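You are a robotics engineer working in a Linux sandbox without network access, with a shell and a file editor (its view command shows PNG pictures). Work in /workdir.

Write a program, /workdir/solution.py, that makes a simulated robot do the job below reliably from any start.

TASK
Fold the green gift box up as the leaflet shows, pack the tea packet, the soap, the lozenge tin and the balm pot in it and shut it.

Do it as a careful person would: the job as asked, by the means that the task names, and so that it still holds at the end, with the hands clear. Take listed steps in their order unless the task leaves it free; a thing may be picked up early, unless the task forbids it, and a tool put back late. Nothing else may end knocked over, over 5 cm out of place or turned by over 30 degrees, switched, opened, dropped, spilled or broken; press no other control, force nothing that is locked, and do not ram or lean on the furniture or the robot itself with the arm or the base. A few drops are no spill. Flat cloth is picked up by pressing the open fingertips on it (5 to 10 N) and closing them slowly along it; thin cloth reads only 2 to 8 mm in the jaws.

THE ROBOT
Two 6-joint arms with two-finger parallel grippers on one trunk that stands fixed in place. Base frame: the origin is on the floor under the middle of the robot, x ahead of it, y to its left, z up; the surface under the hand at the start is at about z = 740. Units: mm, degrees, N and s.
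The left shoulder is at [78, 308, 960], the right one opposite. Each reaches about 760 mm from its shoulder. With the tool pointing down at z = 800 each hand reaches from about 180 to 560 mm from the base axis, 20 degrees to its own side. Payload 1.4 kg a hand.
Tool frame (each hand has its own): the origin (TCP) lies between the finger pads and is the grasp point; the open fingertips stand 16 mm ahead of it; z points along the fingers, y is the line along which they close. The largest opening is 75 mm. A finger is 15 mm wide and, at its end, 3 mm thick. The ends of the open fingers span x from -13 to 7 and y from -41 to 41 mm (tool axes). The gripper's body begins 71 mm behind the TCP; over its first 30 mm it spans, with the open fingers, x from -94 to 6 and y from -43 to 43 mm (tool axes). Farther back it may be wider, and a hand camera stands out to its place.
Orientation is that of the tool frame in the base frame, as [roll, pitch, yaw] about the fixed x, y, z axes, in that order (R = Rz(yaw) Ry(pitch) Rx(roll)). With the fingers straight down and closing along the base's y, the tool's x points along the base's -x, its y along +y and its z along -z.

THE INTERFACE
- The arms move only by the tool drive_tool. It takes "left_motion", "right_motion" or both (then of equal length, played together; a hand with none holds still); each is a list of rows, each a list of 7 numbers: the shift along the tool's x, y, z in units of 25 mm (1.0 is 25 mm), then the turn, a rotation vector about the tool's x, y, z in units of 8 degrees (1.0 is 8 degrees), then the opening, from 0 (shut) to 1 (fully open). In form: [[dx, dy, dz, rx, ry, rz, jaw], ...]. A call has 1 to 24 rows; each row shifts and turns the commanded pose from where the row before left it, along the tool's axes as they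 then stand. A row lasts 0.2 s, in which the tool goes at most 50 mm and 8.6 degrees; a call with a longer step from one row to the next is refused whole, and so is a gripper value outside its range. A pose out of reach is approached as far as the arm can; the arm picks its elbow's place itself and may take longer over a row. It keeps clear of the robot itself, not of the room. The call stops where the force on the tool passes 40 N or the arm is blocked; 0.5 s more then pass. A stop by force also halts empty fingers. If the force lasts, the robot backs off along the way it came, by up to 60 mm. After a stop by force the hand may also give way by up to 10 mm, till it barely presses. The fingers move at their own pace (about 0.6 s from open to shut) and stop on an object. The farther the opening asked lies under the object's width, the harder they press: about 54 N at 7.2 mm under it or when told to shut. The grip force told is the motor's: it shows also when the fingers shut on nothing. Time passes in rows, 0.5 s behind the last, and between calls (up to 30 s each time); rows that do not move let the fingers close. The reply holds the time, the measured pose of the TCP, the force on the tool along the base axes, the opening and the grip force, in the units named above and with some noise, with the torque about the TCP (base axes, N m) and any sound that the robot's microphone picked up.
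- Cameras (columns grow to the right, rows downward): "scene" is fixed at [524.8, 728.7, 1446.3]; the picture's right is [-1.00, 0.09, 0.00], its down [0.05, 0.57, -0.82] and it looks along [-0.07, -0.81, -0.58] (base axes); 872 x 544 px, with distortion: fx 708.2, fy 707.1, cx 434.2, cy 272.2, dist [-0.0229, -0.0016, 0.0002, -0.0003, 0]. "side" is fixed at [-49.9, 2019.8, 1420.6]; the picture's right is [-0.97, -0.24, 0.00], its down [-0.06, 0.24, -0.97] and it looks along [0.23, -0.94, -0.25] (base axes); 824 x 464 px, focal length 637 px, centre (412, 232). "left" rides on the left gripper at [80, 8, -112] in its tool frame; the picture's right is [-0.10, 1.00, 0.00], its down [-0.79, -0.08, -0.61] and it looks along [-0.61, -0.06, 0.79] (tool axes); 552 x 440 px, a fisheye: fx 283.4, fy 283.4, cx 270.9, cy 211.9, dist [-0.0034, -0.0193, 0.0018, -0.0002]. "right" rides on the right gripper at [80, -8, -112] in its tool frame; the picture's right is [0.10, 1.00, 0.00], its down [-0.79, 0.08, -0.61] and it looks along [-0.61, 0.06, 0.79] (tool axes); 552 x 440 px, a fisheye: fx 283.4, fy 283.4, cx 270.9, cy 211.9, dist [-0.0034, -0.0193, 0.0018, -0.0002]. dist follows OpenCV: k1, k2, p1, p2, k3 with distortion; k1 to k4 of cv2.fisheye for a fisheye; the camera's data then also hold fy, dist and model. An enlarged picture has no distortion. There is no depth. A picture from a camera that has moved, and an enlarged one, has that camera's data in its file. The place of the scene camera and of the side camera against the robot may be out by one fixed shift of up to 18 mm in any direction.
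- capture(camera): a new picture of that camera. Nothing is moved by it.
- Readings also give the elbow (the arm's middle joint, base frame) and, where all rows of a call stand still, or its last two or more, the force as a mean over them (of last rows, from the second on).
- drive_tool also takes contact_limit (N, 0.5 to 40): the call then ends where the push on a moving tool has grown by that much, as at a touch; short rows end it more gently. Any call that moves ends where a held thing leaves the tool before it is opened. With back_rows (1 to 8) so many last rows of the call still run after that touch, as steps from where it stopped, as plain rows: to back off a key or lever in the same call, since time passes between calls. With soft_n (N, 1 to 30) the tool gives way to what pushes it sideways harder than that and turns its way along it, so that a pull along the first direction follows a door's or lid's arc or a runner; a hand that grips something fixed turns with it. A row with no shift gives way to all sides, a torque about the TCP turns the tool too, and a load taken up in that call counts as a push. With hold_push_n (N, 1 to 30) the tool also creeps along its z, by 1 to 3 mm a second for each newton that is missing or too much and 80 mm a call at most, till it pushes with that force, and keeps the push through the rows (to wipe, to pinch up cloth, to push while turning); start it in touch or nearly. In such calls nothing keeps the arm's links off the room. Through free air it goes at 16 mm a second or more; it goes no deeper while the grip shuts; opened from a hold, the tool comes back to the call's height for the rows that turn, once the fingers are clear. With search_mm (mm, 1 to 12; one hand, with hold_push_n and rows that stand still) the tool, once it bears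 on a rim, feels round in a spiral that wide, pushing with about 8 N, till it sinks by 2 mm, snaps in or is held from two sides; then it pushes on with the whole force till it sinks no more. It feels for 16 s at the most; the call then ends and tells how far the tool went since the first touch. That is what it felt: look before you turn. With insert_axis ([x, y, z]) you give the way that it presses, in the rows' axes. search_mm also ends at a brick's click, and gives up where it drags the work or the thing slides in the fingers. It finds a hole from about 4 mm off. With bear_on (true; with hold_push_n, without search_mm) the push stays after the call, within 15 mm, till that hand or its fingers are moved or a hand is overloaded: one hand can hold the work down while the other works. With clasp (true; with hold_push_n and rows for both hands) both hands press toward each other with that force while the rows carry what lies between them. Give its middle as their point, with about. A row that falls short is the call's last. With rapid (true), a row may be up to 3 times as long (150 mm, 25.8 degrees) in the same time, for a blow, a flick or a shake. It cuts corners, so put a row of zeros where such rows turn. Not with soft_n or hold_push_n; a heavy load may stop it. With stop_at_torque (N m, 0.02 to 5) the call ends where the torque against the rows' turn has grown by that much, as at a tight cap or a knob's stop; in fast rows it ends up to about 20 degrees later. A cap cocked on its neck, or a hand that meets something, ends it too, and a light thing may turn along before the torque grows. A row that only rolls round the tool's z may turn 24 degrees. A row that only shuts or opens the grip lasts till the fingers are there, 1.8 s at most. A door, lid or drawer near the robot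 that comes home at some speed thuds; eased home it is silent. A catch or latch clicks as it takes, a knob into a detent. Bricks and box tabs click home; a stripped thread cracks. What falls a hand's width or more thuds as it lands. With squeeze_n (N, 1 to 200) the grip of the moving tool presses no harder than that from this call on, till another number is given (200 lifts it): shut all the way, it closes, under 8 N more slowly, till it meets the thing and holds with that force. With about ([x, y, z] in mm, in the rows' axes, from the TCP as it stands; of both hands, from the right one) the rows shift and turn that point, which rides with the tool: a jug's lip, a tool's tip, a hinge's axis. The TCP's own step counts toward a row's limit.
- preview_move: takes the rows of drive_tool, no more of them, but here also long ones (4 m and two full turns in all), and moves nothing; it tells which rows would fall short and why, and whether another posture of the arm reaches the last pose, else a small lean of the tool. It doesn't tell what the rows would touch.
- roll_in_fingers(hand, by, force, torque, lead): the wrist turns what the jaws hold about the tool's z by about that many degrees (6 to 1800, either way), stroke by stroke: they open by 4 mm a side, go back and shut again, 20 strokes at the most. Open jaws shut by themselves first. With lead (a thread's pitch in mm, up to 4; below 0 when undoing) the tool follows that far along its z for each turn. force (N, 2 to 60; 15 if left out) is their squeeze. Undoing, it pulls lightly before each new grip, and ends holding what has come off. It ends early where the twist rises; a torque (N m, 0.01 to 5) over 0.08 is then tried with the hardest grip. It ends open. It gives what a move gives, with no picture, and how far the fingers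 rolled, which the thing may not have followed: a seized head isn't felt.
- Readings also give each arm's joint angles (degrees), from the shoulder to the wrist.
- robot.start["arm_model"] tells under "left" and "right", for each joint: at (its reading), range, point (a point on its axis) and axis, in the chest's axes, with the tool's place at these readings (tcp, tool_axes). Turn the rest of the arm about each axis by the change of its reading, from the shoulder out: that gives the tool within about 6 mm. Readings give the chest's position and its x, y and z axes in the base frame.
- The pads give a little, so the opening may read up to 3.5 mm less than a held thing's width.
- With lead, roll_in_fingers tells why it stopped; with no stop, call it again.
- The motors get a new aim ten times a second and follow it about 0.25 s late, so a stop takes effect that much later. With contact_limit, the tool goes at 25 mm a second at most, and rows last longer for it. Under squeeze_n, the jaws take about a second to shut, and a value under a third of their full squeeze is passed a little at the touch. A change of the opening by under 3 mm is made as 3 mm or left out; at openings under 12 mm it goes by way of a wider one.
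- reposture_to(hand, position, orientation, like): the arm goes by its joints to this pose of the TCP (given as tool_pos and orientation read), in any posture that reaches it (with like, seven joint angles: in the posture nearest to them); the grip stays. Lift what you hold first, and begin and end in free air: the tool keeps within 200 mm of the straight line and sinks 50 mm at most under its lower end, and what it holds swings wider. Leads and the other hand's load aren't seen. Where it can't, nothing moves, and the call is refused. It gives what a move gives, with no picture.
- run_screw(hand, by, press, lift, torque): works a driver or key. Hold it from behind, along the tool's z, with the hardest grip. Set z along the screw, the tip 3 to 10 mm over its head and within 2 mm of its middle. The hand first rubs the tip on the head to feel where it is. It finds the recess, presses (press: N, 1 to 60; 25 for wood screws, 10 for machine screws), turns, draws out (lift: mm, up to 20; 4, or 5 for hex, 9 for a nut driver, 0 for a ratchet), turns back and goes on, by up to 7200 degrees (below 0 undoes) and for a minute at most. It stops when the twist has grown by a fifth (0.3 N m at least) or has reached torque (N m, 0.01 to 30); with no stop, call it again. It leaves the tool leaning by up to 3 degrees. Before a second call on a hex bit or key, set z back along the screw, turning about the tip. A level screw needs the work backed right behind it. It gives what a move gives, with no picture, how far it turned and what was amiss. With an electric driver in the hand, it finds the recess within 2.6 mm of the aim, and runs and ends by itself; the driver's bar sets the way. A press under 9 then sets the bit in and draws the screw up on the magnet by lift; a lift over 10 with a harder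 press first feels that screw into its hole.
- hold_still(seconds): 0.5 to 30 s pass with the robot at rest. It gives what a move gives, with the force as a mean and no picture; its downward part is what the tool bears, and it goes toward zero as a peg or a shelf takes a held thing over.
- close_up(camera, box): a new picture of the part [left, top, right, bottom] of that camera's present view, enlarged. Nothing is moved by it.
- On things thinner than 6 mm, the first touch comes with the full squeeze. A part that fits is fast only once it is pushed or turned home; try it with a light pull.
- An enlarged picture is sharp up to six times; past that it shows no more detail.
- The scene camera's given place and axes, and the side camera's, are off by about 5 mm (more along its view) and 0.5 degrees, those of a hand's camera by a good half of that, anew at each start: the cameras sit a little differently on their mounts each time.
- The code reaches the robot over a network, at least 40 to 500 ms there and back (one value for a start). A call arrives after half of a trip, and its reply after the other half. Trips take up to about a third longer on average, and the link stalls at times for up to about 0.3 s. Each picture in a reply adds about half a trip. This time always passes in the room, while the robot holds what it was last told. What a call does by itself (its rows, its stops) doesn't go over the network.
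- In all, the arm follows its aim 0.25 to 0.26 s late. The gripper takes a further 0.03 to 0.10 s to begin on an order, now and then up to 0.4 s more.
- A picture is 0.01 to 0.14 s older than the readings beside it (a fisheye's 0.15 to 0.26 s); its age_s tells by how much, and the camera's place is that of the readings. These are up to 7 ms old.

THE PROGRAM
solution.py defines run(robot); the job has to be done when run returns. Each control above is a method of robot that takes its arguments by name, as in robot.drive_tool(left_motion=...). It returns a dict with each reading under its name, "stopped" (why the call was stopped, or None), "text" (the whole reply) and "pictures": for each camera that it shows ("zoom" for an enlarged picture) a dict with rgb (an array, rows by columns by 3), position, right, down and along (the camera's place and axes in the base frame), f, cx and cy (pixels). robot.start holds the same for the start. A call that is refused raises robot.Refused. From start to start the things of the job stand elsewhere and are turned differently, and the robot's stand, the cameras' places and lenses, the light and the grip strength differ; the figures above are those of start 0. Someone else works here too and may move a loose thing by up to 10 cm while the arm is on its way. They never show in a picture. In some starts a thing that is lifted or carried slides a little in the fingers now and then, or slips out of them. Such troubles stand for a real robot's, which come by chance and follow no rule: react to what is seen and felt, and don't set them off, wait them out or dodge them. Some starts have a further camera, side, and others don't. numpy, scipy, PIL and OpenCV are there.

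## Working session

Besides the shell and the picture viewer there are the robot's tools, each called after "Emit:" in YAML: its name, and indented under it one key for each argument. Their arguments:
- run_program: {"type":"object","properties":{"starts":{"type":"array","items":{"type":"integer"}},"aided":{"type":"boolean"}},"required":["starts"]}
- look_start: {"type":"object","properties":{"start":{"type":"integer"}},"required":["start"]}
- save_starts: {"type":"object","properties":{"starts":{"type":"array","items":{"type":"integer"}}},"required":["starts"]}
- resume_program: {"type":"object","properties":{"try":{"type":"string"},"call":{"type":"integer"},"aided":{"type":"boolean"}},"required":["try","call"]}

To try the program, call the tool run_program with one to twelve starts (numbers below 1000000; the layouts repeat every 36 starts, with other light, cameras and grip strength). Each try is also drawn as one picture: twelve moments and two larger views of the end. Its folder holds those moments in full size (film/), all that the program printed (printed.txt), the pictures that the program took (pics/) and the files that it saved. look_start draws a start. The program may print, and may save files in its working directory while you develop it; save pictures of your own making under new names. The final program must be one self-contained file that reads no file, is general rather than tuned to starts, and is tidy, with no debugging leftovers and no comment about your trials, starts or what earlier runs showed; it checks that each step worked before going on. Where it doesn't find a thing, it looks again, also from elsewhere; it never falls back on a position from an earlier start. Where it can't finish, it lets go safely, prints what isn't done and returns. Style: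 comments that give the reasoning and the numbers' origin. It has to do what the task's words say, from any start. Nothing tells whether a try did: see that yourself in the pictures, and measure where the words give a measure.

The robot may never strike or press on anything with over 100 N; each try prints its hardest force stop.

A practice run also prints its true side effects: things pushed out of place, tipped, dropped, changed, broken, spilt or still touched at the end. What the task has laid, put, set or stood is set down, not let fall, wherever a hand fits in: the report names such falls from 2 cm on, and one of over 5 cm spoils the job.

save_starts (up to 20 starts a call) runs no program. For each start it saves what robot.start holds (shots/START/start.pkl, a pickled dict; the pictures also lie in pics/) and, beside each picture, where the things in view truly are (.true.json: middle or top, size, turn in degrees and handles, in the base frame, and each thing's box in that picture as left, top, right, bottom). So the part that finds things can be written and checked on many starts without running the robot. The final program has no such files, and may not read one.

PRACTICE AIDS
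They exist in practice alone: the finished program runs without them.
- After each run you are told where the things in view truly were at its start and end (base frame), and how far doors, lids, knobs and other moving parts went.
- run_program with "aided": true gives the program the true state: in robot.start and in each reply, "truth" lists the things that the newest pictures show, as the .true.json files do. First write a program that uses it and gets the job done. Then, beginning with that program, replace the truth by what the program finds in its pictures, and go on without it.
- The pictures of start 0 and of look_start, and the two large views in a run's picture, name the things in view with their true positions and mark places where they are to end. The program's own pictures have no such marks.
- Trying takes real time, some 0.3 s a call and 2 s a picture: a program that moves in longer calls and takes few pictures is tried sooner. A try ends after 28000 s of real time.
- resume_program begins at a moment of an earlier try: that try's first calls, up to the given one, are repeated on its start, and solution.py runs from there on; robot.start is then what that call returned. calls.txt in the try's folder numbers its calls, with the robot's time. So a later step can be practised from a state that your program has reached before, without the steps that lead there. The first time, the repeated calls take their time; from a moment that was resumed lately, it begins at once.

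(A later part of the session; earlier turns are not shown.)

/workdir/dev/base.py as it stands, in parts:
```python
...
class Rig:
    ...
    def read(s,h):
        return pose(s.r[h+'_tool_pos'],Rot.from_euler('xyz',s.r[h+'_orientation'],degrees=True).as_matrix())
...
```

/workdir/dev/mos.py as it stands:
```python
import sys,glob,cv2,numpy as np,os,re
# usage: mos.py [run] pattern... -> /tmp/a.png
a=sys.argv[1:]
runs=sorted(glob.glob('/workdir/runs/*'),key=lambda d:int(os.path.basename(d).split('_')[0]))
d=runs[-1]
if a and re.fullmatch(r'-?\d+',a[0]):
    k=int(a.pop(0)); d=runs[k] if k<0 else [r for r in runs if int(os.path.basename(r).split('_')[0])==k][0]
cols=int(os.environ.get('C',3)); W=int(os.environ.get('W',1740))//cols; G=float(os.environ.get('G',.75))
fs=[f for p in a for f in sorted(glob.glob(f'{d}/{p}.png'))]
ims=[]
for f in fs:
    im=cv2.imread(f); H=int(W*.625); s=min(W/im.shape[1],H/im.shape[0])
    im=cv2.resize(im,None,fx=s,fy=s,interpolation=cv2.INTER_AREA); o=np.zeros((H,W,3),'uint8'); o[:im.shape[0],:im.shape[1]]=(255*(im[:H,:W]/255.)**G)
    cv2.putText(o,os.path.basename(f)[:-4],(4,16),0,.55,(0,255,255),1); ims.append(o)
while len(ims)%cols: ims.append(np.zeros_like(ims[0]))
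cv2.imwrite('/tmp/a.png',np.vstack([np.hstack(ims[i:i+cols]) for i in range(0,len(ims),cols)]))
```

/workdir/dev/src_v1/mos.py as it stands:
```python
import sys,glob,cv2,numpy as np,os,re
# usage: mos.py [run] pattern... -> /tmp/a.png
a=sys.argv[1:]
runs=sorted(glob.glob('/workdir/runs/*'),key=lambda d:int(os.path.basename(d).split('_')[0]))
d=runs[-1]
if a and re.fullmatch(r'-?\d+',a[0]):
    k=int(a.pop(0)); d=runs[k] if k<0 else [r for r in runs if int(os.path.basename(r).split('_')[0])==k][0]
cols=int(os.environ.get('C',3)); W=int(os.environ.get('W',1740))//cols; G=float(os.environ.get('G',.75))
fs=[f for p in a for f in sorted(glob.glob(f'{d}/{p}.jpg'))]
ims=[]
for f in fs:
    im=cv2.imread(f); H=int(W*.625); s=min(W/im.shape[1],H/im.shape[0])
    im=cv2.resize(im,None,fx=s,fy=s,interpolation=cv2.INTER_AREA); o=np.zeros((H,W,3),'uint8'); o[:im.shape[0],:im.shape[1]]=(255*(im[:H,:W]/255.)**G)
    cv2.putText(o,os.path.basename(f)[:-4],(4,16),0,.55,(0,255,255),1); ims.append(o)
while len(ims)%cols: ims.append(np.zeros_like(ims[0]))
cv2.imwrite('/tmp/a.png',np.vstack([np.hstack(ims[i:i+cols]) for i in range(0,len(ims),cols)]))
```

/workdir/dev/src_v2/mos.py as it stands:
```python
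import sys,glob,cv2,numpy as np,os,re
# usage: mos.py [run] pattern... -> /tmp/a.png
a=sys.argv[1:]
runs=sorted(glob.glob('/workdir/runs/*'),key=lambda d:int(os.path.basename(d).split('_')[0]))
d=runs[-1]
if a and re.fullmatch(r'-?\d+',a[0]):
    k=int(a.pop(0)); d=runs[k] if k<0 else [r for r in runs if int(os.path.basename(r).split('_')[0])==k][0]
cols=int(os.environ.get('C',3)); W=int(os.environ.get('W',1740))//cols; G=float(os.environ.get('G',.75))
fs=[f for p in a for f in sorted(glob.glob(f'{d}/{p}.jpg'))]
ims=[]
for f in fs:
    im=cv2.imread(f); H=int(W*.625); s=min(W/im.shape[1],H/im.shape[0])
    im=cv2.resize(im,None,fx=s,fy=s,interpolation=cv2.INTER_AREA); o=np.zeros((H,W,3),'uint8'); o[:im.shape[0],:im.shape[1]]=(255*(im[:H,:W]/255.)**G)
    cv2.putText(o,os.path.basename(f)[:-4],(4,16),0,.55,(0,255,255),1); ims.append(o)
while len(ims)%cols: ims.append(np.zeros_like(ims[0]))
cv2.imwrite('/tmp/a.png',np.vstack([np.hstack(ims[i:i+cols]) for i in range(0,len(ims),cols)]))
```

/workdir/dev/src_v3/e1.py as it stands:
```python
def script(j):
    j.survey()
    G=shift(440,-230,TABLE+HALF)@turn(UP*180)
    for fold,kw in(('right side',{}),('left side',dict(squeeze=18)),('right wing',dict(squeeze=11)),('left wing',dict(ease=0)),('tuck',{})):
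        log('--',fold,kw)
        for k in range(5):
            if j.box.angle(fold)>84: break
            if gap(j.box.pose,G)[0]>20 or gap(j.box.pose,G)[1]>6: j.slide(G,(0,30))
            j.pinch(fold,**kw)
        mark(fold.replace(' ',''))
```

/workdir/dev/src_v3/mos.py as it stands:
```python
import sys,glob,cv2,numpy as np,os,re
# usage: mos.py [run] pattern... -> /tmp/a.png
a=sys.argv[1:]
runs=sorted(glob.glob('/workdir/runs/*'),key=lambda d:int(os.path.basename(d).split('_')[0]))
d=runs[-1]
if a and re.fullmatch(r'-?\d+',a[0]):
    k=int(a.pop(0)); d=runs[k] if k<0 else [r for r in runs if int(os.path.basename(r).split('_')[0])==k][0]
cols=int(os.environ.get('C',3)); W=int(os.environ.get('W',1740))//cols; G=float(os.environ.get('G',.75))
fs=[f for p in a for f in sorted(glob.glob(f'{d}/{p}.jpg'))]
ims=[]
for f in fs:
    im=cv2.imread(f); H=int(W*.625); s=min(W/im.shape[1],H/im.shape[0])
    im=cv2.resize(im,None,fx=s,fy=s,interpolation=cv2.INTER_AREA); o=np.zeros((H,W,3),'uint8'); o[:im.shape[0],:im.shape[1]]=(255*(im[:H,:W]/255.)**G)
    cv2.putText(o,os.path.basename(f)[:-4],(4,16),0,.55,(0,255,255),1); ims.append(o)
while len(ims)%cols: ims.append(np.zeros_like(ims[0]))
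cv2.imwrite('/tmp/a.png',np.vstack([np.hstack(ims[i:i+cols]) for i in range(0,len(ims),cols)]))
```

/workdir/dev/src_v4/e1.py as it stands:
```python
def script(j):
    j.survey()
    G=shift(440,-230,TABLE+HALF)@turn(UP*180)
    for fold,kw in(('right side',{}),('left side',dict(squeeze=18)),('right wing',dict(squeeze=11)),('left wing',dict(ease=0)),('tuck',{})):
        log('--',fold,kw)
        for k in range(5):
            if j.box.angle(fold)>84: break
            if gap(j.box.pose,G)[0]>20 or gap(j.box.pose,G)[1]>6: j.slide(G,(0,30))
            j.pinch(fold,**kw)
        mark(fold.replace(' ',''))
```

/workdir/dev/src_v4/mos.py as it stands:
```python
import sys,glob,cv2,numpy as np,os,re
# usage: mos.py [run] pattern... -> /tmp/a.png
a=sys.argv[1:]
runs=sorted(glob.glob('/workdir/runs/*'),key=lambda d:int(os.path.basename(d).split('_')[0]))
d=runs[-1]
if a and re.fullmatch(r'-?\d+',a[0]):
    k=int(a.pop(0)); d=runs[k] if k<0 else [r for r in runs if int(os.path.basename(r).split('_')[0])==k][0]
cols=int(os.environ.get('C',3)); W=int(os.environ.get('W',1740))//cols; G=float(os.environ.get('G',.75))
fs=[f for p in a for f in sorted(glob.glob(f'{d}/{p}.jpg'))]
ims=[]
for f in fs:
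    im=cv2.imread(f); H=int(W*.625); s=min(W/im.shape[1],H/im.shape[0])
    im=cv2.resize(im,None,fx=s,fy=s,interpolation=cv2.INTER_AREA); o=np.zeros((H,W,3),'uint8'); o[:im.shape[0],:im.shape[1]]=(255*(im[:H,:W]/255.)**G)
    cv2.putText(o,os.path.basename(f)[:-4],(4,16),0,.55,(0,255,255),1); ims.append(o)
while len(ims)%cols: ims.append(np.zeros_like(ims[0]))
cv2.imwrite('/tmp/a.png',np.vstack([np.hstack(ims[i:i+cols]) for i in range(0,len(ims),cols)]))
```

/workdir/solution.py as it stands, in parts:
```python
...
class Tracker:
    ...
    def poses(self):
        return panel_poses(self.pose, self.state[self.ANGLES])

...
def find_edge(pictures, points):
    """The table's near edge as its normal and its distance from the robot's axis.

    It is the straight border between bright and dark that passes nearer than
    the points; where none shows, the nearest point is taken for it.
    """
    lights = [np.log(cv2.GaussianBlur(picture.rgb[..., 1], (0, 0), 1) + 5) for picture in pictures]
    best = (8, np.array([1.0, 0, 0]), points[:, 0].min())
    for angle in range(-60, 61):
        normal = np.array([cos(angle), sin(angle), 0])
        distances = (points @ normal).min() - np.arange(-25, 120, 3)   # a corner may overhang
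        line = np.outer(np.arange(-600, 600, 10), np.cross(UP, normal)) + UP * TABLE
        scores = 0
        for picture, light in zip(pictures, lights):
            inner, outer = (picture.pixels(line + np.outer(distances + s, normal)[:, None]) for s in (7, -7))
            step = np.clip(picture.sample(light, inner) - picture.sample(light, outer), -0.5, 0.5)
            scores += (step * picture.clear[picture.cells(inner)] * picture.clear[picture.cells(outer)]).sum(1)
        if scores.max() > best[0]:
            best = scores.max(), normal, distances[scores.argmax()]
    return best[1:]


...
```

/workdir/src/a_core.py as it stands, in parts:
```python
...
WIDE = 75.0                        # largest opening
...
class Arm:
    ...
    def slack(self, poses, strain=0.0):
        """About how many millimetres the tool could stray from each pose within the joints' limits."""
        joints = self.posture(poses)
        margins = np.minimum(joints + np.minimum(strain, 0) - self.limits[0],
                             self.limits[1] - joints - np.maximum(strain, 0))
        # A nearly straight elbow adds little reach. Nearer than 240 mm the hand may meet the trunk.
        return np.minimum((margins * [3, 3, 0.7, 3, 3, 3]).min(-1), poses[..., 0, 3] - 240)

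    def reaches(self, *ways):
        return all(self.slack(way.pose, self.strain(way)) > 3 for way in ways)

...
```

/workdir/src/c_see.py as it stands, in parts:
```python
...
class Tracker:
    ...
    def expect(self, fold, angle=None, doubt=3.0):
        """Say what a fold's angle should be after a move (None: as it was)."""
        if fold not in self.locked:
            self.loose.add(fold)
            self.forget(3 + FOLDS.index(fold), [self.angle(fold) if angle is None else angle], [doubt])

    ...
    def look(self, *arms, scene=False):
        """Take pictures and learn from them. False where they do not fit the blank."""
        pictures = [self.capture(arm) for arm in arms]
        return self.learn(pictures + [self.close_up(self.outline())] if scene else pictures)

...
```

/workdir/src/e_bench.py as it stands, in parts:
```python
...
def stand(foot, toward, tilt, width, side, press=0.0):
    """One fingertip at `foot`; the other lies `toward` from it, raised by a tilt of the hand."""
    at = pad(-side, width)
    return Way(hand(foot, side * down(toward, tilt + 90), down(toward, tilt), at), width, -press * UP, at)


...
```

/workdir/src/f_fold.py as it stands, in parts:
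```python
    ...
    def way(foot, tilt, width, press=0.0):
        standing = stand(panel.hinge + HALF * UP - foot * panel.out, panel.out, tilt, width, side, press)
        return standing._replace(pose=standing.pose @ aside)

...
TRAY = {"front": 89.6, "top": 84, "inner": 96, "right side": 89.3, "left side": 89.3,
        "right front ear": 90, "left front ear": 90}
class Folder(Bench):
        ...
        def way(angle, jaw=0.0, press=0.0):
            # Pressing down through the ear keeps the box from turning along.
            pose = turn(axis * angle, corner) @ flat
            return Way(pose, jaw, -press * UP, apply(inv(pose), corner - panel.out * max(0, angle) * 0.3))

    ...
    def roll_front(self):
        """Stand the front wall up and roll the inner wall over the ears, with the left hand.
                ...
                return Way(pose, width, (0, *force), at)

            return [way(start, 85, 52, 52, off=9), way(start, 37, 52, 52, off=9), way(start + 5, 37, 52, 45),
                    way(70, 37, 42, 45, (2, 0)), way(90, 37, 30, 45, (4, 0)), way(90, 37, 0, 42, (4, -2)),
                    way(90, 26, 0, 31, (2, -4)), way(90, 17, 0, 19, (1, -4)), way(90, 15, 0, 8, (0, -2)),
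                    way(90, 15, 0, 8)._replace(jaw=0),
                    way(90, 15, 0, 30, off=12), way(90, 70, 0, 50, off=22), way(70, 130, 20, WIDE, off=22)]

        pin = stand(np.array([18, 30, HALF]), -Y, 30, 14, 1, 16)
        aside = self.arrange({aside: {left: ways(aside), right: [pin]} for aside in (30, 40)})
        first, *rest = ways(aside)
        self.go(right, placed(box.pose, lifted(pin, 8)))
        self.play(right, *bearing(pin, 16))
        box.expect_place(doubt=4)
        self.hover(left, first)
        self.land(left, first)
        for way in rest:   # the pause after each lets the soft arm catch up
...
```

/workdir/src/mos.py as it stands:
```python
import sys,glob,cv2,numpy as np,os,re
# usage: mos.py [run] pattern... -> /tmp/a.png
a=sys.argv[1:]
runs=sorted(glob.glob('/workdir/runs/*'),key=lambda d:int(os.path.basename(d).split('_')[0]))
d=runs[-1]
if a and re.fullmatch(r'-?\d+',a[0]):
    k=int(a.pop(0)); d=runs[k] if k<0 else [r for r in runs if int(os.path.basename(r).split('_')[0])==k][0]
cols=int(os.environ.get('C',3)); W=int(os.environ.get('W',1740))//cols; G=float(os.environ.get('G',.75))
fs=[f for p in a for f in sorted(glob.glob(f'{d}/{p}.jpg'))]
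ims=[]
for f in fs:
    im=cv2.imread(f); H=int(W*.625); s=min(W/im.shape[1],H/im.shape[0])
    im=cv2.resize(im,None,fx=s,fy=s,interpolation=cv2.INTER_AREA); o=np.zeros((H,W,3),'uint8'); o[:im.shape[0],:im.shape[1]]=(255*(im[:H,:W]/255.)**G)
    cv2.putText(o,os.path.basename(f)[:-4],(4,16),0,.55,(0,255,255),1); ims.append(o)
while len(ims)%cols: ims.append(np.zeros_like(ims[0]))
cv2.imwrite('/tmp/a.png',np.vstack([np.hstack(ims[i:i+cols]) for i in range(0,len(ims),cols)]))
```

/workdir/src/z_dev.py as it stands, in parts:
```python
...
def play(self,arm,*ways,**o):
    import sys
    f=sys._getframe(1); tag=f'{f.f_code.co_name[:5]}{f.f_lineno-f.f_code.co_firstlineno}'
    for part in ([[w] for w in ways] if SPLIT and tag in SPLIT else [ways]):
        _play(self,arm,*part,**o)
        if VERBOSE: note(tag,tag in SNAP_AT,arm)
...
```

```bash
cd /workdir/src && ./lg 051 | cut -d'#' -f1 | cut -c1-2600; nproc; cat e1.py e4.py t7.py t8.py
```

```text
== 051_start0; 10 look r 143/156 406 -265 190 ERR rw:-8; 20 room -6 290 -593 629 3; 20 move_box 429,-286,175; 20 rs p7; 37 move_box 438,-286,175; 37 rs p30; 54 move_box 436,-286,173; 54 rs p67 f82; 80 ls p5 p20 p34 p64 f84; 129 fold_ear rfe rfe:89; 140 fold_ear lfe lfe:85; 150 fold_ear rbe rbe:96; 162 fold_ear lbe lbe:85; 173 fold_ear lbe lbe:89; 195 look rs 335/394 436 -266 163 ERR rs:5; 184 inn p= p= p2 p=; 234 NOTE stopped in row 10 (right hand): the force on the tool passed its limit at 40 N (the readings are from after the stop); the commanded pose is now the m; 226 pinch inn !! stopped in row 10 (right hand): the force on the tool passed its limit at 40 N (the readings are from after th; 241 move_box 461,-319,167 rfe:88 rbe:94 lfe:85; 241 inn p6; 258 move_box 462,-343,168; 258 inn p15; 274 move_box 443,-354,173; 274 inn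 p40; 294 look r 149/157 436 -354 178 ERR top:-11 inn:12; 292 crease_top top:47 lfe:87; 313 move_box 445,-365,173; 321 look r 207/229 445 -365 178 ERR inn:11; 330 look rs 344/430 446 -379 178 ERR top:-10 rfe:-6; 313 fro p19; 330 move_box 445,-367,168; 330 fro p34; 359 look rs 234/406 445 -372 177 ERR fro:-9 inn:11; 347 fro p50; 361 NOTE stopped in row 4 (right hand): the force on the tool passed its limit at 40 N (the readings are from after the stop); the commanded pose is now the me; 359 move_box 372,-240,177 !! stopped in row 4 (right hand): the force on the tool passed its limit at 40 N (the readings are from after the; 359 roll_front !! stopped in row 4 (right hand): the force on the tool passed its limit at 40 N (the readings are from after the; 368 look rs 463/537 444 -373 177 ERR fro:-7; 368 move_box 371,-240,177 fro:43; 397 look ls 385/533 378 -248 184 ERR top:38 inn:41 rfe:-13 lfe:-16; 368 roll_front rs:83 rfe:88; 402 look l FAILED 113/207 378 -248 184 ERR top:38 inn:41 rfe:-13 ls:-5 lfe:-17; 424 look ls 359/517 383 -238 185 ERR top:42 inn:32 lfe:-14 lbe:5; 398 roll_front inn:64 lbe:83; 429 look l 123/198 383 -238 185 ERR top:46 inn:33 rfe:-13 ls:-6 lfe:-8 lbe:6; 425 roll_front inn:67 lbe:85; TROUBLE it did not come right in 4 tries; end 449 736.0 real 1259
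Trying again: stopped in row 4 (right hand): the force on the tool passed its limit at 40 N (the readings are from after the stop); the commanded pose is now the measured one

== 051_start3; 5 look rs 455/513 537 -252 159 ERR rw:-6; 20 room 4 311 -657 689 -29; 20 move_box 481,-301,159; 20 rs p6 p25 p67 f81; 66 move_box 474,-280,155; 66 ls p5 p16; 105 look rs 449/493 449 -277 161 ERR lfe:-5 lw:-5; 94 ls p30; 117 look rs 436/472 443 -276 161 ERR lw:-5; 105 ls p65 f83; 128 fold_ear rfe rfe:91; 141 move_box 437,-277,176; 141 fold_ear lfe lfe:85; 159 fold_ear rbe rbe:96; 171 fold_ear lbe lbe:87; 183 move_box 464,-259,159; 183 fold_ear lbe lbe:88; 198 move_box 453,-247,161; 215 look rs 409/479 467 -270 140 ERR ls:6; 198 inn p=; 215 move_box 455,-258,160; 215 inn p=; 232 move_box 462,-274,160; 232 inn p=; 255 look rs FAILED 88/472 462 -294 164 PLACE [ 439.4 -292.4 138.2]; 249 move_box 457,-289,163; 249 inn p=; 268 move_box 461,-302,162; 268 inn p=; 286 NOTE stopped in row 6 (right hand): the force on the tool passed its limit at 40 N (the readings are from after the stop); the commanded pose is now the me; 285 move_box 474,-334,158 !! stopped in row 6 (right hand): the force on the tool passed its limit at 40 N (the readings are from after the; 285 pinch inn !! stopped in row 6 (right hand): the force on the tool passed its limit at 40 N (the readings are from after the; 293 move_box 451,-322,163; 293 inn p=; 310 move_box 455,-326,161; 310 inn p7; 327 move_box 474,-351,157; 327 inn p15; 344 move_box 469,-357,162; 344 inn p39; 361 move_box 472,-351,159; 361 inn p43; 379 move_box 472,-353,159; 379 crease_top top:47 inn:41 rfe:87 lfe:86; 406 move_box 479,-359,156; 423 look rs 455/498 479 -363 152 ERR top:-10 inn:12; 406 fro p19 p30 p56; 446 move_box 428,-203,182 fro:43 top:36 inn:31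 rfe:90; 456 look l 131/176 450 -241 171 ERR fro:-7 ls:5 lbe:15; 475 look ls FAILED 190/510 450 -241 171 ERR fro:41 top:37 inn:55 rs:7 ls:6 lbe:17; 477 look ls FAILED 195/532 450 -241 171 ERR fro:41 top:37 inn:55 rs:7 ls:6 lbe:17; 483 look rs 479/581 458 -233 172 ERR top:-28 inn:51 lfe:-10; 446 roll_front !! the box had to be searched for; 490 look rs 491/579 458 -234 172 ERR fro:-21 top:-25 inn:47 lfe:-16; 496 look rs 454/499 443 -208 176 ERR fro:-18 inn:15 lfe:-16; 490 move_box 433,-197,187 fro:46 top:44 inn:39 rs:82 ls:83 lfe:87; 500 look l 145/221 442 -217 176 ERR fro:-16 ls:11 lfe:-16; 521 look ls 373/528 449 -207 177 ERR top:38 inn:36 rs:6; 490 roll_front rfe:88; 528 look rs 421/638 449 -195 177 ERR fro:5 top:44 inn:42; 522 move_box 436,-195,186 top:42 inn:54; 522 roll_front !! the box is not as it was seen before; 539 move_box 436,-194,186; 549 look l 134/164 447 -196 177 ERR fro:-5 ls:6; 568 look ls FAILED 223/438 447 -196 177 ERR fro:49 top:37 inn:36
Trying again: the box is not as it was seen before

== 051_start6; 20 room 4 282 -626 642 -21; 20 rs p6 p21; 41 move_box 476,-218,175; 54 NOTE stopped in row 5 (right hand): the force on the tool passed its limit at 40 N (the readings are from after the stop); the commanded pose is now the me; 41 pinch rs !! stopped in row 5 (right hand): the force on the tool passed its limit at 40 N (the readings are from after the; 61 rs p37 p67 f83; 97 look r 149/154 485 -223 171 ERR lw:-7; 95 ls p8; 106 move_box 463,-223,171; 123 look rs 412/464 446 -225 173 ERR lfe:-5; 106 ls p21 p36 p70 f85; 154 fold_ear rfe rfe:88; 167 move_box 424,-253,183; 167 fold_ear lfe lfe:82; 185 fold_ear rbe rbe:97; 208 look rs 347/440 449 -244 160 ERR lbe:-12; 197 fold_ear lbe lbe:85; 208 fold_ear lbe lbe:89; 219 fold_ear lbe; 229 move_box 471,-239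,150; 229 fold_ear lbe; 246 move_box 472,-261,150; 246 fold_ear lbe; TROUBLE it did not come right in 5 tries; end 262 544.0 real 935
Trying again: stopped in row 5 (right hand): the force on the tool passed its limit at 40 N (the readings are from after the stop); the commanded pose is now the measured one

== 051_start13; 10 look r 130/142 382 -260 189 ERR rw:-8; 20 room -7 261 -586 608 -11; 20 rs p6 p30 p69 f82; 60 ls p14 p30 p69 f83; 105 fold_ear rfe rfe:89; 117 fold_ear lfe lfe:88; 127 fold_ear rbe rbe:96; 139 fold_ear lbe lbe:90; 151 inn p= p= p= p= p=; 205 move_box 395,-284,180; 205 inn p=; 222 move_box 398,-289,179; 222 inn p=; 238 move_box 392,-293,180; 238 inn p=; 255 move_box 391,-296,179; 255 inn p2; 272 move_box 385,-304,180; 272 inn p=; 289 move_box 375,-306,182; 289 inn p=; 306 move_box 372,-309,183; 306 inn p=; TROUBLE it did not come right in 12 tries; end 323 604.4 real 933

== 051_start19; 20 room -27 313 -433 625 143; 20 rs p2 p20; 40 move_box 390,-275,150; 40 rs p35; 56 move_box 387,-275,149; 56 rs p71; 74 move_box 372,-283,150; 74 rs f82; 91 move_box 359,-300,148; 91 ls p=; 108 move_box 355,-295,143; 108 ls p5 p20 p31 p62 f80; 170 move_box 348,-287,157; 170 fold_ear rfe rfe:88; 194 look rs FAILED 53/474 318 -334 165 PLACE [ 342. -326.4 139.9]; 188 move_box 305,-329,165; 188 fold_ear lfe lfe:86; 209 NOTE right hand out of reach, approached as far as the arm can: row 11 (row 11: the arm would meet the robot's body; short by 5.0 mm and 2.0 degrees); 208 fold_ear rbe !! a hand fell short of its way; 217 NOTE right hand out of reach, approached as far as the arm can: row 14 (row 14: the arm would meet the robot's body; short by 5.0 mm and 3.0 degrees); 216 fold_ear rbe !! a hand fell short of its way; 225 NOTE right hand out of reach, approached as far as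 the arm can: row 14 (row 14: the arm would meet the robot's body; short by 5.0 mm and 4.0 degrees); 224 fold_ear rbe !! a hand fell short of its way; 233 NOTE right hand out of reach, approached as far as the arm can: row 15 (row 15: the arm would meet the robot's body; short by 5.0 mm and 3.0 degrees); 232 fold_ear rbe !! a hand fell short of its way; 241 NOTE right hand out of reach, approached as far as the arm can: row 14 (row 14: the arm would meet the robot's body; short by 4.0 mm and 3.0 degrees); 240 fold_ear rbe !! a hand fell short of its way; TROUBLE it did not come right in 5 tries; end 248 376.0 real 590
Trying again: a hand fell short of its way

== 051_start26; 5 look rs 313/509 511 -250 203 ERR rw:-5; 7 look r 153/159 500 -232 202 ERR rw:-6 PLACE [ 525.6 -240.2 202.9]; 16 look l 299/304 506 -243 202 PLACE [ 525.6 -240.2 202.9]; 19 look tea packet 380 [0.61, 0.29, 0.13] [-19. -2.] -1 ERR; 20 room 4 296 -651 693 -34; 20 rs p19; 31 look r 147/149 503 -243 202 ERR rbe:-5 rw:-5 PLACE [ 525.6 -240. 202.8]; 29 rs p30; 45 NOTE stopped in row 4 (right hand): the force on the tool passed its limit at 40 N (the readings are from after the stop); the commanded pose is now the me; 38 pinch rs !! stopped in row 4 (right hand): the force on the tool passed its limit at 40 N (the readings are from after the; 52 look rs 581/626 552 -239 195 PLACE [ 573. -235.2 195.1]; 52 move_box 492,-250,199 rs:55; 60 look r 147/150 498 -249 199 PLACE [ 518.8 -246.4 199.2]; 52 rs f80; 69 move_box 473,-270,207; 69 ls p= p= p6 p17 p29 p68 f84; 152 fold_ear rfe rfe:90; 165 fold_ear lfe lfe:87; 177 fold_ear rbe rbe:90; 195 look rs FAILED 31/489 443 -263 198 PLACE [ 436.8 -271.4 221.8]; 189 move_box 428,-270,197; 189 fold_ear lbe lbe:82; 209 fold_ear lbe lbe:90; 219 inn p= p=; 251 look rs 265/337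 448 -208 194 ERR lfe:-19; 240 inn p=; 262 look rs 232/351 465 -209 198 ERR rbe:19 lfe:-21; 251 inn p2 p4; 282 look rs 270/326 494 -225 206 ERR rbe:20; 273 inn p12 p30 p42; 301 crease_top top:47 rbe:89 lfe:88 lbe:88; 321 move_box 507,-230,197; 338 look rs 337/434 512 -238 207 ERR rfe:-12; 321 fro p20; 338 move_box 499,-238,197; 338 fro p32; 355 move_box 489,-248,202; 373 look rs 242/339 483 -244 208 ERR fro:-5 ls:7 lbe:-6; 355 fro p52; 379 look rs 280/401 446 -188 205 ERR top:12 inn:-11 ls:7 lbe:-5; 373 move_box 446,-184,187 fro:51; 383 look l 118/148 449 -186 205 ERR top:14 inn:-13 lbe:-9; 396 NOTE left hand out of reach, approached as far as the arm can: row 1 (row 1: the arm would meet the other arm; short by 12.0 mm and 4.0 degrees); 373 roll_front !! a hand fell short of its way; 397 NOTE left hand out of reach, approached as far as the arm can: row 3 (row 3: the arm would meet the other arm; short by 18.0 mm and 0.0 degrees); 409 look rs 294/350 449 -159 205 ERR rfe:-11 lfe:18; 403 move_box 451,-163,196 top:48 inn:61 rs:81 rfe:88 ls:84; 413 look l 100/138 449 -154 205 ERR rfe:-11 lfe:18 lbe:-8 PLACE [ 468.2 -155. 205.6]; 433 look ls 369/534 448 -140 204 ERR top:37 inn:41 rfe:-10 lfe:-7; 403 roll_front lbe:86; 434 move_box 447,-152,194 fro:53; 444 look l 126/207 445 -140 205 ERR top:38 inn:41 rfe:-10 lfe:-8 PLACE [ 464. -138.4 205. ]; 463 look ls FAILED 162/421 445 -140 205 ERR fro:49 top:34 inn:33 rs:9 rfe:6 ls:5 lfe:5 PLACE [ 497.5 -
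Trying again: the box is not as it was seen before
2
VERBOSE=TRUTH=True; SPLIT=('pinch31',); SNAP_AT=('pinch20',)
def script(j):
    for k in range(2): j.pinch('inner',106)
def script(j):
    j.front()
    mark('front')
# plan-only walk through all steps on the saved starts
from off import *
class Stop(Exception): pass
_arr=Bench.arrange
def arrange(self,*needs):
    t=time.time(); self.moved=''; k=_arr(self,*needs); s=self.slack(self.box.pose[None],needs[0][k])[0]
    raise Stop(f'{s:.0f}{self.moved}'+(f'{k[0].name[0]}{k[1]}' if isinstance(k,tuple) else ''))
Bench.arrange=arrange
def mv(self,goal): self.box.expect_place(goal); self.moved='>(%d,%d,%d)'%tuple(self.box.state[:3]%[1e9,-1e9,360])
Bench.slide=Bench.carry=mv
for n in('park','view','look'): setattr(Bench,n,lambda *a,**k:None)
for i in map(int,sys.argv[1:]):
    st,th=shot(i); j=Job(Fake(st)); j.box.capture=lambda arm=None:j.box.prepare(st['pictures']['scene']); j.box.latest=[]; T={t['name']:t for t in th}
    j.locate=lambda *g:j.lying.update({x.name:shift(*T[x.name]['centre'][:2],BOARD)@turn(UP*T[x.name]['yaw']) for x in g})
    j.survey(); out=[]; t0=time.time()
    def do(tag,f,*a,**ang):
        try: f(*a)
        except Stop as e: out.append(f'{tag}:{e}')
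        for k,v in ang.items(): j.box.expect(k.replace('_',' '),v)
    for s in('right','left'): do(s[0]+'s',j.pinch,s+' side',135,**{s+'_side':60}); do('f',j.flatten,s+' side',24,**{s+'_side':84})
    for e in('right front','left front','right back','left back'): do('ear',j.fold_ear,e+' ear',1,90,**{e+' ear':88})
    do('inn',j.pinch,'inner',100,inner=45,top=10); do('top',j.crease_top,top=50); do('fro',j.pinch,'front',90,front=45); do('roll',j.roll_front,**TRAY); do('tab',j.press_tabs)
    for s in('right','left'): do(s[0]+'w',j.pinch,s+' wing',135,**{s+'_wing':60}); do('f',j.flatten,s+' wing',4,**{s+'_wing':98})
    do('tuc',j.pinch,'tuck',110,tuck=55); do('tip',j.crease_back,back=32)
    for g in GOODS: do(g.name[0],j.pack,g); del j.lying[g.name]
    do('shut',j.shut_lid)
    print(i,np.round(np.r_[j.room]),*[o for o in out if '>' in o or int(re.search(r':(-?\d+)',o)[1])<6 or o[1]==':' and o[0]!='f'],f'{time.time()-t0:.0f}s',flush=True)
from off import *
ims=[]
for run in sys.argv[1:]:
    ps=[]
    for f in sorted(glob.glob(f'/workdir/runs/{run.replace(".","_start")}/k00[01]*.pk'))[1:]:
        j,p,t=replay(run,int(f[-7:-3])); ps+=p
    j.box.place_cameras(*ps); n,d=find_edge(ps,j.box.outline()); print(run,round(heading(*n[:2])),round(d)); a=np.cross(UP,n)
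    for p in ps:
        im=plan_view(p); f=lambda v:(int((v[0]-50)/2.5),int((300-v[1])/2.5)); cv2.line(im,f(n*d+a*900),f(n*d-a*900),(0,0,255),1); ims.append(im)
mosaic(ims,7,1750)
```

```bash
cd /workdir/src && python3 - <<'E'
import re
s=open('a_core.py').read()
a=s.index("        # A nearly straight elbow adds little reach."); b=s.index("    def reaches(")
s=s[:a]+'''        # A nearly straight elbow adds little reach. Within 210 mm of the shoulder's
        # axis or the robot's own, the hand may meet the trunk.
        trunk = [np.linalg.norm(poses[..., :2, 3] - axis, axis=-1) - 210 for axis in (0, self.points[0, :2])]
        return np.min([(margins * [3, 3, 0.7, 3, 3, 3]).min(-1), *trunk], 0)

'''+s[b:]
open('a_core.py','w').write(s)
s=open('d_goods.py').read()
s=s.replace("np.arange(-25, 120, 3)","np.arange(-60, 120, 3)")
open('d_goods.py','w').write(s)
E
python3 t8.py 051.19 051.26 051.3 051.0 051.6 051.13
cat > e1.py <<'E'
VERBOSE=TRUTH=True; SNAP_AT=('roll_33',)
def script(j):
    j.box.loose|=set(TRAY)
    j.roll_front()
E
grep -n "for way in rest" -A1 f_fold.py; grep -n "def roll_front" f_fold.py; ./mk e1.py 051.0 368; A=1 ./lg 038 355 385 | cut -d'#' -f1; sed -n '/def front/,/^    def [a-z]/p' ../runs/038_start6/solution.py | head -80
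```

```text
051.19 -14 280
051.26 4 302
051.3 3 321
051.0 -6 293
051.6 4 278
051.13 -8 275
221:        for way in rest:   # the pause after each lets the soft arm catch up
222-            self.play(left, way, speed=12, squeeze_n=30)
189:    def roll_front(self):
resume 051_start0 368

== 038_start6
== mark raised call 355 t 550.5
side -1 tilt 40
359  look l  107/136 436 -215 187 fro:39 top:47 inn:48 rs:82 rfe:83 rbe:82 ls:83 lfe:82 lbe:74  ERR fro:-5 inn:10
363 roll0 l[10,-101,29] lag[-0,-2,-5] F[1,-2,-1] w44/0 | 438 -212 187 fro:47 top:56 inn:48 ls:85
365 roll1 l[10,-74,39] lag[0,-4,-2] F[9,-15,-1] w44/2 | 438 -212 187 fro:91 top:45 inn:43 rfe:100 lfe:94
367 roll2 l[12,-72,50] lag[-2,-5,-13] F[-0,-1,4] w42/3 | 438 -212 187 top:37 inn:70 rs:85 rfe:98 lfe:99
369 roll3 l[14,-74,25] lag[-4,-3,1] F[3,-14,5] w31/1 | 438 -212 187 top:74 rs:88 rfe:92 ls:88 lfe:92
371 roll4 l[13,-76,11] lag[-3,-1,6] F[-0,2,3] w20/4 | 438 -212 187 top:84 inn:82 rfe:90 lfe:90
373 roll5 l[12,-77,12] lag[-2,-1,3] F[-5,10,-1] w8/3 | 438 -212 187 top:74 inn:106
375 roll6 l[12,-77,11] lag[-2,-1,4] F[1,-3,-1] w7/39 | 438 -212 187
377 roll7 l[11,-143,113] lag[-1,2,2] F[1,-0,-1] w75/0 | 438 -212 187 inn:104
381 seen | 439 -210 187 top:75
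381  look ls  381/431 437 -213 187 fro:90 top:89 inn:89 rs:89 rfe:89 rbe:82 ls:89 lfe:85 lbe:74  ERR top:13 inn:-14 lfe:-4
== mark front call 383 t 589.0
end 589.0 real 149
    def front_ways(self, side, tilt, start):
        fold = PANELS["front"].hinge

        def way(front, radius, lean, width, force=(0, 0), off=2.0):
            at = pad(-side, width)
            closing, down = Y * cos(lean) + UP * sin(lean), Y * sin(lean) - UP * cos(lean)
            aside = tilt * max(0, 1 - lean / 30)
            point = fold + (10, -radius * cos(front) - off * sin(front), radius * sin(front) - off * cos(front))
            return Way(hand(point, side * closing, down * cos(aside) - X * sin(aside), at), width, (0, *force), at)

        return ([way(start, 85, 52, 52, off=9)],
                [way(start, 37, 52, 52, off=9), way(start + 5, 37, 52, 45)],
                [way(70, 37, 42, 45, (2, 0)), way(90, 37, 30, 45, (4, 0))],
                [way(90, 37, 0, 42, (4, -2))],
                [way(90, 26, 0, 31, (2, -4))],
                [way(90, 17, 0, 19, (1, -4))],
                [way(90, 15, 0, 8, (0, -2))],
                [way(90, 15, 0, 8)._replace(jaw=0)],
                [way(90, 15, 0, 30, off=12), way(90, 70, 0, 50, off=22), way(70, 130, 20, WIDE, off=22)])

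    def front(self):
```

Emit:
resume_program:
  try: "051_start0"
  call: 368
  aided: true

```text
start 0: the program ran to its end; ended at 670 s after 52 calls; force stops 2, the hardest at 40 N; side effects: none; picture: runs/053_start0/film.png
truly, at the start (base frame, mm): green gift box middle [407.0, -266.0, 741.0], turned -169.0 degrees; tea packet middle [459.0, 7.0, 758.0], turned -89.0 degrees; green gift box inside top [408.0, -267.0, 742.0], turned -169.0 degrees; soap middle [462.0, 103.0, 758.0], turned -89.0 degrees; lozenge tin middle [546.0, 100.0, 757.0], turned -89.0 degrees; balm pot middle [543.0, 4.0, 757.0], turned -91.0 degrees; green gift box front wall middle [389.0, -168.0, 741.0], turned to -0.0 degrees (shut 90.0, open 0.0); green gift box wall top middle [384.0, -141.0, 741.0], turned to -0.0 degrees (shut 90.0, open 0.0); green gift box right front ear middle [280.0, -186.0, 741.0], turned to -0.0 degrees (shut 90.0, open 0.0); green gift box inner wall middle [379.0, -115.0, 741.0], turned to -0.0 degrees (shut 90.0, open 0.0); green gift box right side middle [299.0, -286.0, 741.0], turned to -0.0 degrees (shut 90.0, open 0.0); green gift box left front ear middle [497.0, -145.0, 741.0], turned to -0.0 degrees (shut 90.0, open 0.0); green gift box left side middle [516.0, -246.0, 741.0], turned to 0.0 degrees (shut 90.0, open 0.0); green gift box back wall middle [426.0, -364.0, 741.0], turned to -0.0 degrees (shut 90.0, open 0.0); green gift box right back ear middle [317.0, -384.0, 741.0], turned to 0.0 degrees (shut 90.0, open 0.0); green gift box left back ear middle [534.0, -343.0, 741.0], turned to 0.0 degrees (shut 90.0, open 0.0)
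truly, at the end (base frame, mm): green gift box middle [379.0, -226.0, 741.0], turned 178.0 degrees; tea packet middle [459.0, 7.0, 758.0], turned -89.0 degrees; green gift box inside top [379.0, -227.0, 743.0], turned 178.0 degrees; soap middle [462.0, 103.0, 758.0], turned -89.0 degrees; lozenge tin middle [546.0, 100.0, 757.0], turned -89.0 degrees; balm pot middle [543.0, 4.0, 757.0], turned -91.0 degrees; green gift box right lid wing middle [271.0, -421.0, 741.0], turned to 0.1 degrees (shut 90.0, open 0.0); green gift box lid middle [372.0, -421.0, 741.0], turned to 0.0 degrees (shut 90.0, open 0.0); green gift box right back ear middle [314.0, -295.0, 768.0], turned to 92.8 degrees (shut 90.0, open 0.0); green gift box lid flap middle [369.0, -512.0, 741.0], turned to 0.1 degrees (shut 90.0, open 0.0); green gift box back wall middle [375.0, -326.0, 741.0], turned to -0.0 degrees (shut 90.0, open 0.0); green gift box left back ear middle [439.0, -302.0, 768.0], turned to 86.3 degrees (shut 90.0, open 0.0); green gift box left lid wing middle [473.0, -428.0, 741.0], turned to 0.1 degrees (shut 90.0, open 0.0); green gift box right side middle [290.0, -223.0, 765.0], turned to 82.9 degrees (shut 90.0, open 0.0); green gift box left side middle [467.0, -229.0, 766.0], turned to 84.1 degrees (shut 90.0, open 0.0); green gift box right front ear middle [321.0, -151.0, 769.0], turned to 88.5 degrees (shut 90.0, open 0.0)
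truly, parts that move: green gift box front wall turns from 90 (shut) to 0 (open) degrees: -0 at the start, -0.1 to 93.2 on the way, 51 at the end; green gift box wall top turns from 90 (shut) to 0 (open) degrees: -0 at the start, -0 to 94.1 on the way, 47.5 at the end; green gift box right front ear turns from 90 (shut) to 0 (open) degrees: -0 at the start, -13.4 to 160.4 on the way, 88.5 at the end; green gift box inner wall turns from 90 (shut) to 0 (open) degrees: -0 at the start, -0.3 to 108.6 on the way, 61.8 at the end; green gift box right side turns from 90 (shut) to 0 (open) degrees: -0 at the start, -0 to 142.3 on the way, 82.9 at the end; green gift box left front ear turns from 90 (shut) to 0 (open) degrees: -0 at the start, -15.4 to 153.3 on the way, 86.8 at the end; green gift box left side turns from 90 (shut) to 0 (open) degrees: 0 at the start, 0 to 145.6 on the way, 84.1 at the end; green gift box back wall turns from 90 (shut) to 0 (open) degrees: -0 at the start, -0.5 to 0.4 on the way, -0 at the end
```

```bash
cd /workdir/src && A=1 ./lg 053 | cut -d'#' -f1; C=4 W=1760 python3 mos.py 's*'
```

```text
== 053_start0
370  look r  157/173 444 -373 177  ERR fro:-7 
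372 land1 r[85,-8,21] lag[2,8,-3] F[-3,1,-0] w54/0 | 447 -379 178 fro:48 top:42 inn:36 rs:79 rfe:91 rbe:93 ls:83 lfe:87 lbe:87
376 carry9 r[89,0,17] lag[-2,-0,1] F[5,-1,1] w2/54 | 445 -378 178 fro:45 top:45 inn:39 rs:90
379 carry12 r[88,-0,110] lag[-1,0,-2] F[1,-0,-3] w75/0 | 373 -225 177 rs:83
381  look rs  295/370 371 -218 177  ERR inn:96 
368 carry 371,-216,177 | 373 -225 177
384 roll_28 r[18,34,-0] lag[0,-4,1] F[7,-3,17] w13/0 | 378 -225 178 ls:89
386  look l  120/174 373 -220 178  ERR inn:97 rfe:-15 lfe:-8 
388 land1 l[5,-147,47] lag[5,3,4] F[-0,-1,1] w52/0 | 378 -225 178
392 roll_33 l[7,-106,27] lag[3,-3,-8] F[2,-2,2] w52/0 | 378 -225 178 fro:49 top:54 inn:44
394 roll_33 l[7,-101,31] lag[3,-1,-5] F[-1,-1,-3] w44/0 | 378 -225 178 fro:53
396 roll_33 l[7,-85,38] lag[3,-5,-4] F[3,-5,1] w44/1 | 378 -225 178 fro:79 top:48 inn:41 lfe:89
398 roll_33 l[6,-76,39] lag[4,-2,-2] F[9,-12,-1] w44/2 | 378 -225 178 fro:90 top:46 rfe:95 lfe:90
400 roll_33 l[7,-76,41] lag[3,-2,-4] F[1,-8,4] w42/2 | 378 -225 178 top:60 inn:54 rs:86
402 roll_33 l[8,-77,25] lag[2,-1,1] F[-4,4,2] w30/2 | 378 -225 178 top:77 inn:65 rs:88 rfe:92
404 roll_33 l[8,-78,15] lag[2,1,2] F[-0,2,3] w19/5 | 378 -225 178 top:87 inn:77 rfe:90
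406 roll_33 l[6,-80,16] lag[4,2,-1] F[-4,7,-1] w14/18 | 378 -225 178 top:75 inn:95
408 roll_33 l[7,-79,17] lag[3,1,-2] F[-4,8,-3] w7/30 | 378 -225 178 top:72 inn:109
410 roll_33 l[4,-86,21] lag[6,-2,-6] F[0,-2,1] w30/0 | 378 -225 178 inn:107
412 roll_33 l[5,-96,70] lag[5,-2,-0] F[-0,-0,-1] w50/0 | 378 -225 178
414 roll_33 l[7,-140,115] lag[3,-1,-0] F[0,-1,-1] w75/0 | 378 -225 178
416 roll_34 r[16,32,64] lag[2,-2,-4] F[-3,0,-1] w14/0 | 379 -226 178 fro:51 top:48 inn:62 rs:83 rfe:88 ls:84 lfe:87
419  look ls  406/551 376 -219 178  ERR top:73 rfe:-14 lfe:-10 
368 roll_front | 379 -226 178
end 420 670.0 real 127
```

View /tmp/a.png

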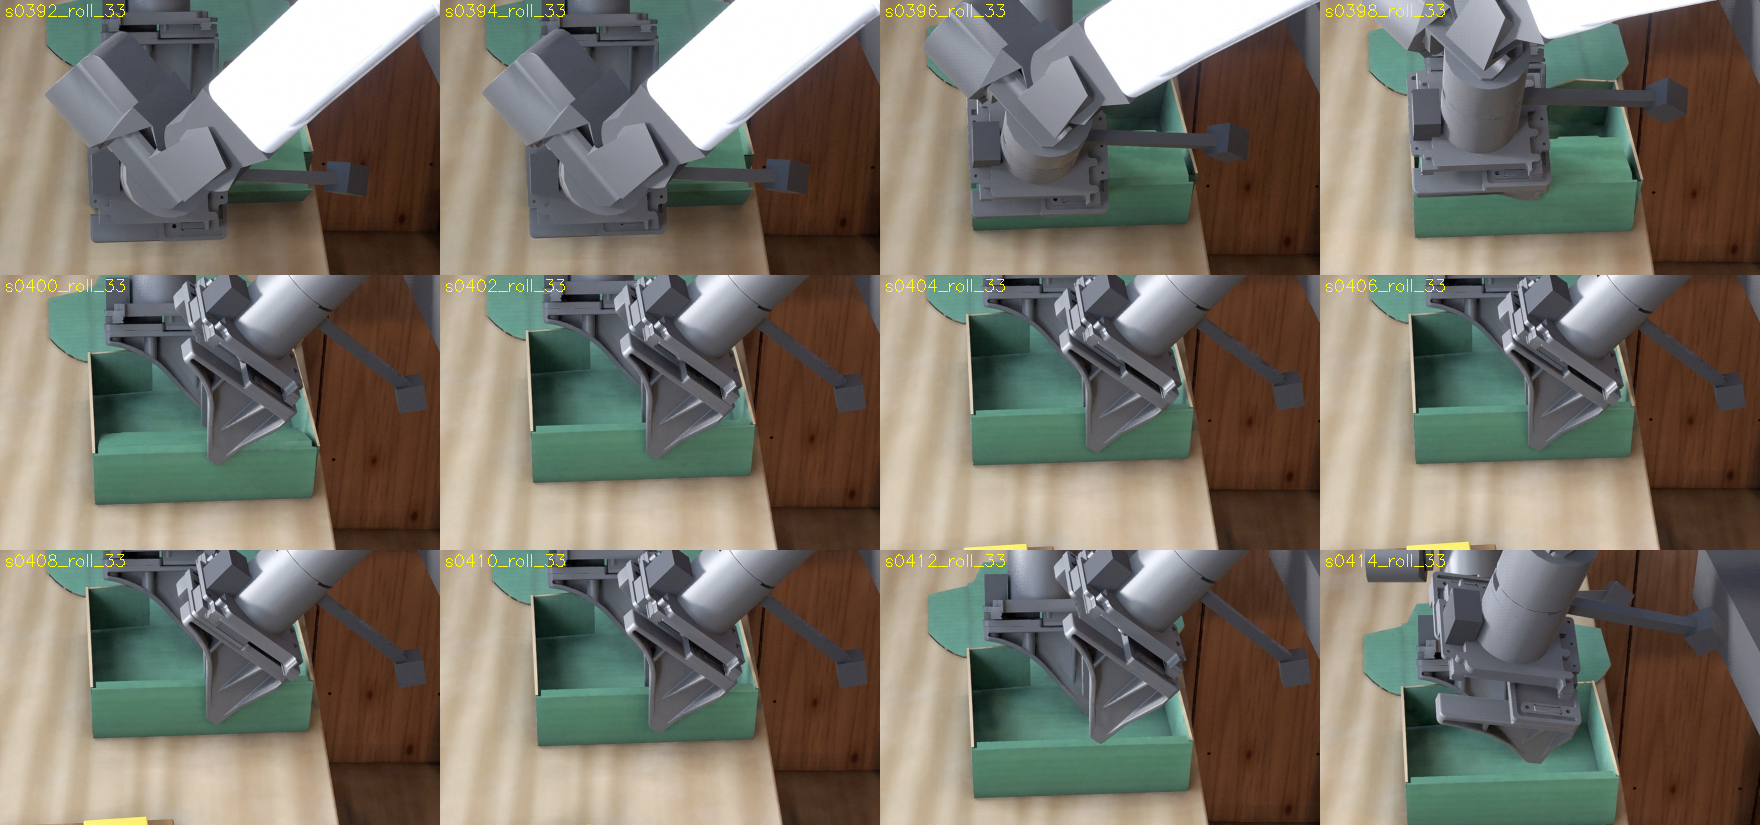

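```bash
cd /workdir/src && python3 - <<'E'
s=open('f_fold.py').read()
old=s[s.index("                    way(90, 26, 0, 31, (2, -4))"):s.index("        pin = stand(")]
new='''                    way(90, 26, 0, 31, (2, -4)), way(90, 17, 0, 19, (1, -4)), way(90, 17, 0, 8, (0, -4)),
                    *(way(90, 15, 0, 8, (0, -push))._replace(jaw=0) for push in (12, 22, 30, 0)),
                    way(90, 15, 0, 30, off=12), way(90, 70, 0, 50, off=22), way(70, 130, 20, WIDE, off=22)]

'''
s=s.replace(old,new).replace("self.play(left, way, speed=12, squeeze_n=30)","self.play(left, way, speed=12, squeeze_n=14)")
open('f_fold.py','w').write(s)
E
cat > e1.py <<'E'
VERBOSE=TRUTH=True
def script(j):
    j.box.loose=set(); j.box.expect('front',doubt=8); j.look(j.right,scene=True)
    j.roll_front()
E
./mk e1.py 053.0 k381
```

```text
resume 053_start0 381
```

Emit:
resume_program:
  try: "053_start0"
  call: 381
  aided: true

```text
start 0: the program ran to its end; ended at 674 s after 47 calls; force stops 0; side effects: none; picture: runs/054_start0/film.png
truly, at the start (base frame, mm): green gift box middle [407.0, -266.0, 741.0], turned -169.0 degrees; tea packet middle [459.0, 7.0, 758.0], turned -89.0 degrees; green gift box inside top [408.0, -267.0, 742.0], turned -169.0 degrees; soap middle [462.0, 103.0, 758.0], turned -89.0 degrees; lozenge tin middle [546.0, 100.0, 757.0], turned -89.0 degrees; balm pot middle [543.0, 4.0, 757.0], turned -91.0 degrees; green gift box front wall middle [389.0, -168.0, 741.0], turned to -0.0 degrees (shut 90.0, open 0.0); green gift box wall top middle [384.0, -141.0, 741.0], turned to -0.0 degrees (shut 90.0, open 0.0); green gift box right front ear middle [280.0, -186.0, 741.0], turned to -0.0 degrees (shut 90.0,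 open 0.0); green gift box inner wall middle [379.0, -115.0, 741.0], turned to -0.0 degrees (shut 90.0, open 0.0); green gift box right side middle [299.0, -286.0, 741.0], turned to -0.0 degrees (shut 90.0, open 0.0); green gift box left front ear middle [497.0, -145.0, 741.0], turned to -0.0 degrees (shut 90.0, open 0.0); green gift box left side middle [516.0, -246.0, 741.0], turned to 0.0 degrees (shut 90.0, open 0.0); green gift box back wall middle [426.0, -364.0, 741.0], turned to -0.0 degrees (shut 90.0, open 0.0); green gift box right back ear middle [317.0, -384.0, 741.0], turned to 0.0 degrees (shut 90.0, open 0.0); green gift box left back ear middle [534.0, -343.0, 741.0], turned to 0.0 degrees (shut 90.0, open 0.0)
truly, at the end (base frame, mm): green gift box middle [379.0, -226.0, 741.0], turned 178.0 degrees; tea packet middle [459.0, 7.0, 758.0], turned -89.0 degrees; green gift box inside top [379.0, -227.0, 743.0], turned 178.0 degrees; soap middle [462.0, 103.0, 758.0], turned -89.0 degrees; lozenge tin middle [546.0, 100.0, 757.0], turned -89.0 degrees; balm pot middle [543.0, 4.0, 757.0], turned -91.0 degrees; green gift box right lid wing middle [271.0, -421.0, 741.0], turned to 0.1 degrees (shut 90.0, open 0.0); green gift box lid middle [372.0, -421.0, 741.0], turned to 0.0 degrees (shut 90.0, open 0.0); green gift box right back ear middle [314.0, -295.0, 768.0], turned to 92.8 degrees (shut 90.0, open 0.0); green gift box lid flap middle [369.0, -512.0, 741.0], turned to 0.1 degrees (shut 90.0, open 0.0); green gift box back wall middle [376.0, -325.0, 741.0], turned to -0.0 degrees (shut 90.0, open 0.0); green gift box left back ear middle [439.0, -302.0, 768.0], turned to 87.2 degrees (shut 90.0, open 0.0); green gift box left lid wing middle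 [473.0, -428.0, 741.0], turned to 0.1 degrees (shut 90.0, open 0.0); green gift box right side middle [290.0, -222.0, 765.0], turned to 82.8 degrees (shut 90.0, open 0.0); green gift box left side middle [468.0, -229.0, 766.0], turned to 84.1 degrees (shut 90.0, open 0.0); green gift box right front ear middle [322.0, -149.0, 769.0], turned to 86.9 degrees (shut 90.0, open 0.0)
truly, parts that move: green gift box front wall turns from 90 (shut) to 0 (open) degrees: -0 at the start, -0 to 90.6 on the way, 50.6 at the end; green gift box wall top turns from 90 (shut) to 0 (open) degrees: -0 at the start, -0 to 88.9 on the way, 48.5 at the end; green gift box right front ear turns from 90 (shut) to 0 (open) degrees: -0 at the start, -0 to 95.1 on the way, 86.9 at the end; green gift box inner wall turns from 90 (shut) to 0 (open) degrees: -0 at the start, -0 to 106.8 on the way, 58.9 at the end; green gift box right side turns from 90 (shut) to 0 (open) degrees: -0 at the start, -0 to 90.5 on the way, 82.8 at the end; green gift box left front ear turns from 90 (shut) to 0 (open) degrees: -0 at the start, -0 to 92.7 on the way, 86.8 at the end; green gift box left side turns from 90 (shut) to 0 (open) degrees: 0 at the start, 0 to 89.6 on the way, 84.1 at the end; green gift box back wall turns from 90 (shut) to 0 (open) degrees: -0 at the start, -0 to -0 on the way, -0 at the end
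```

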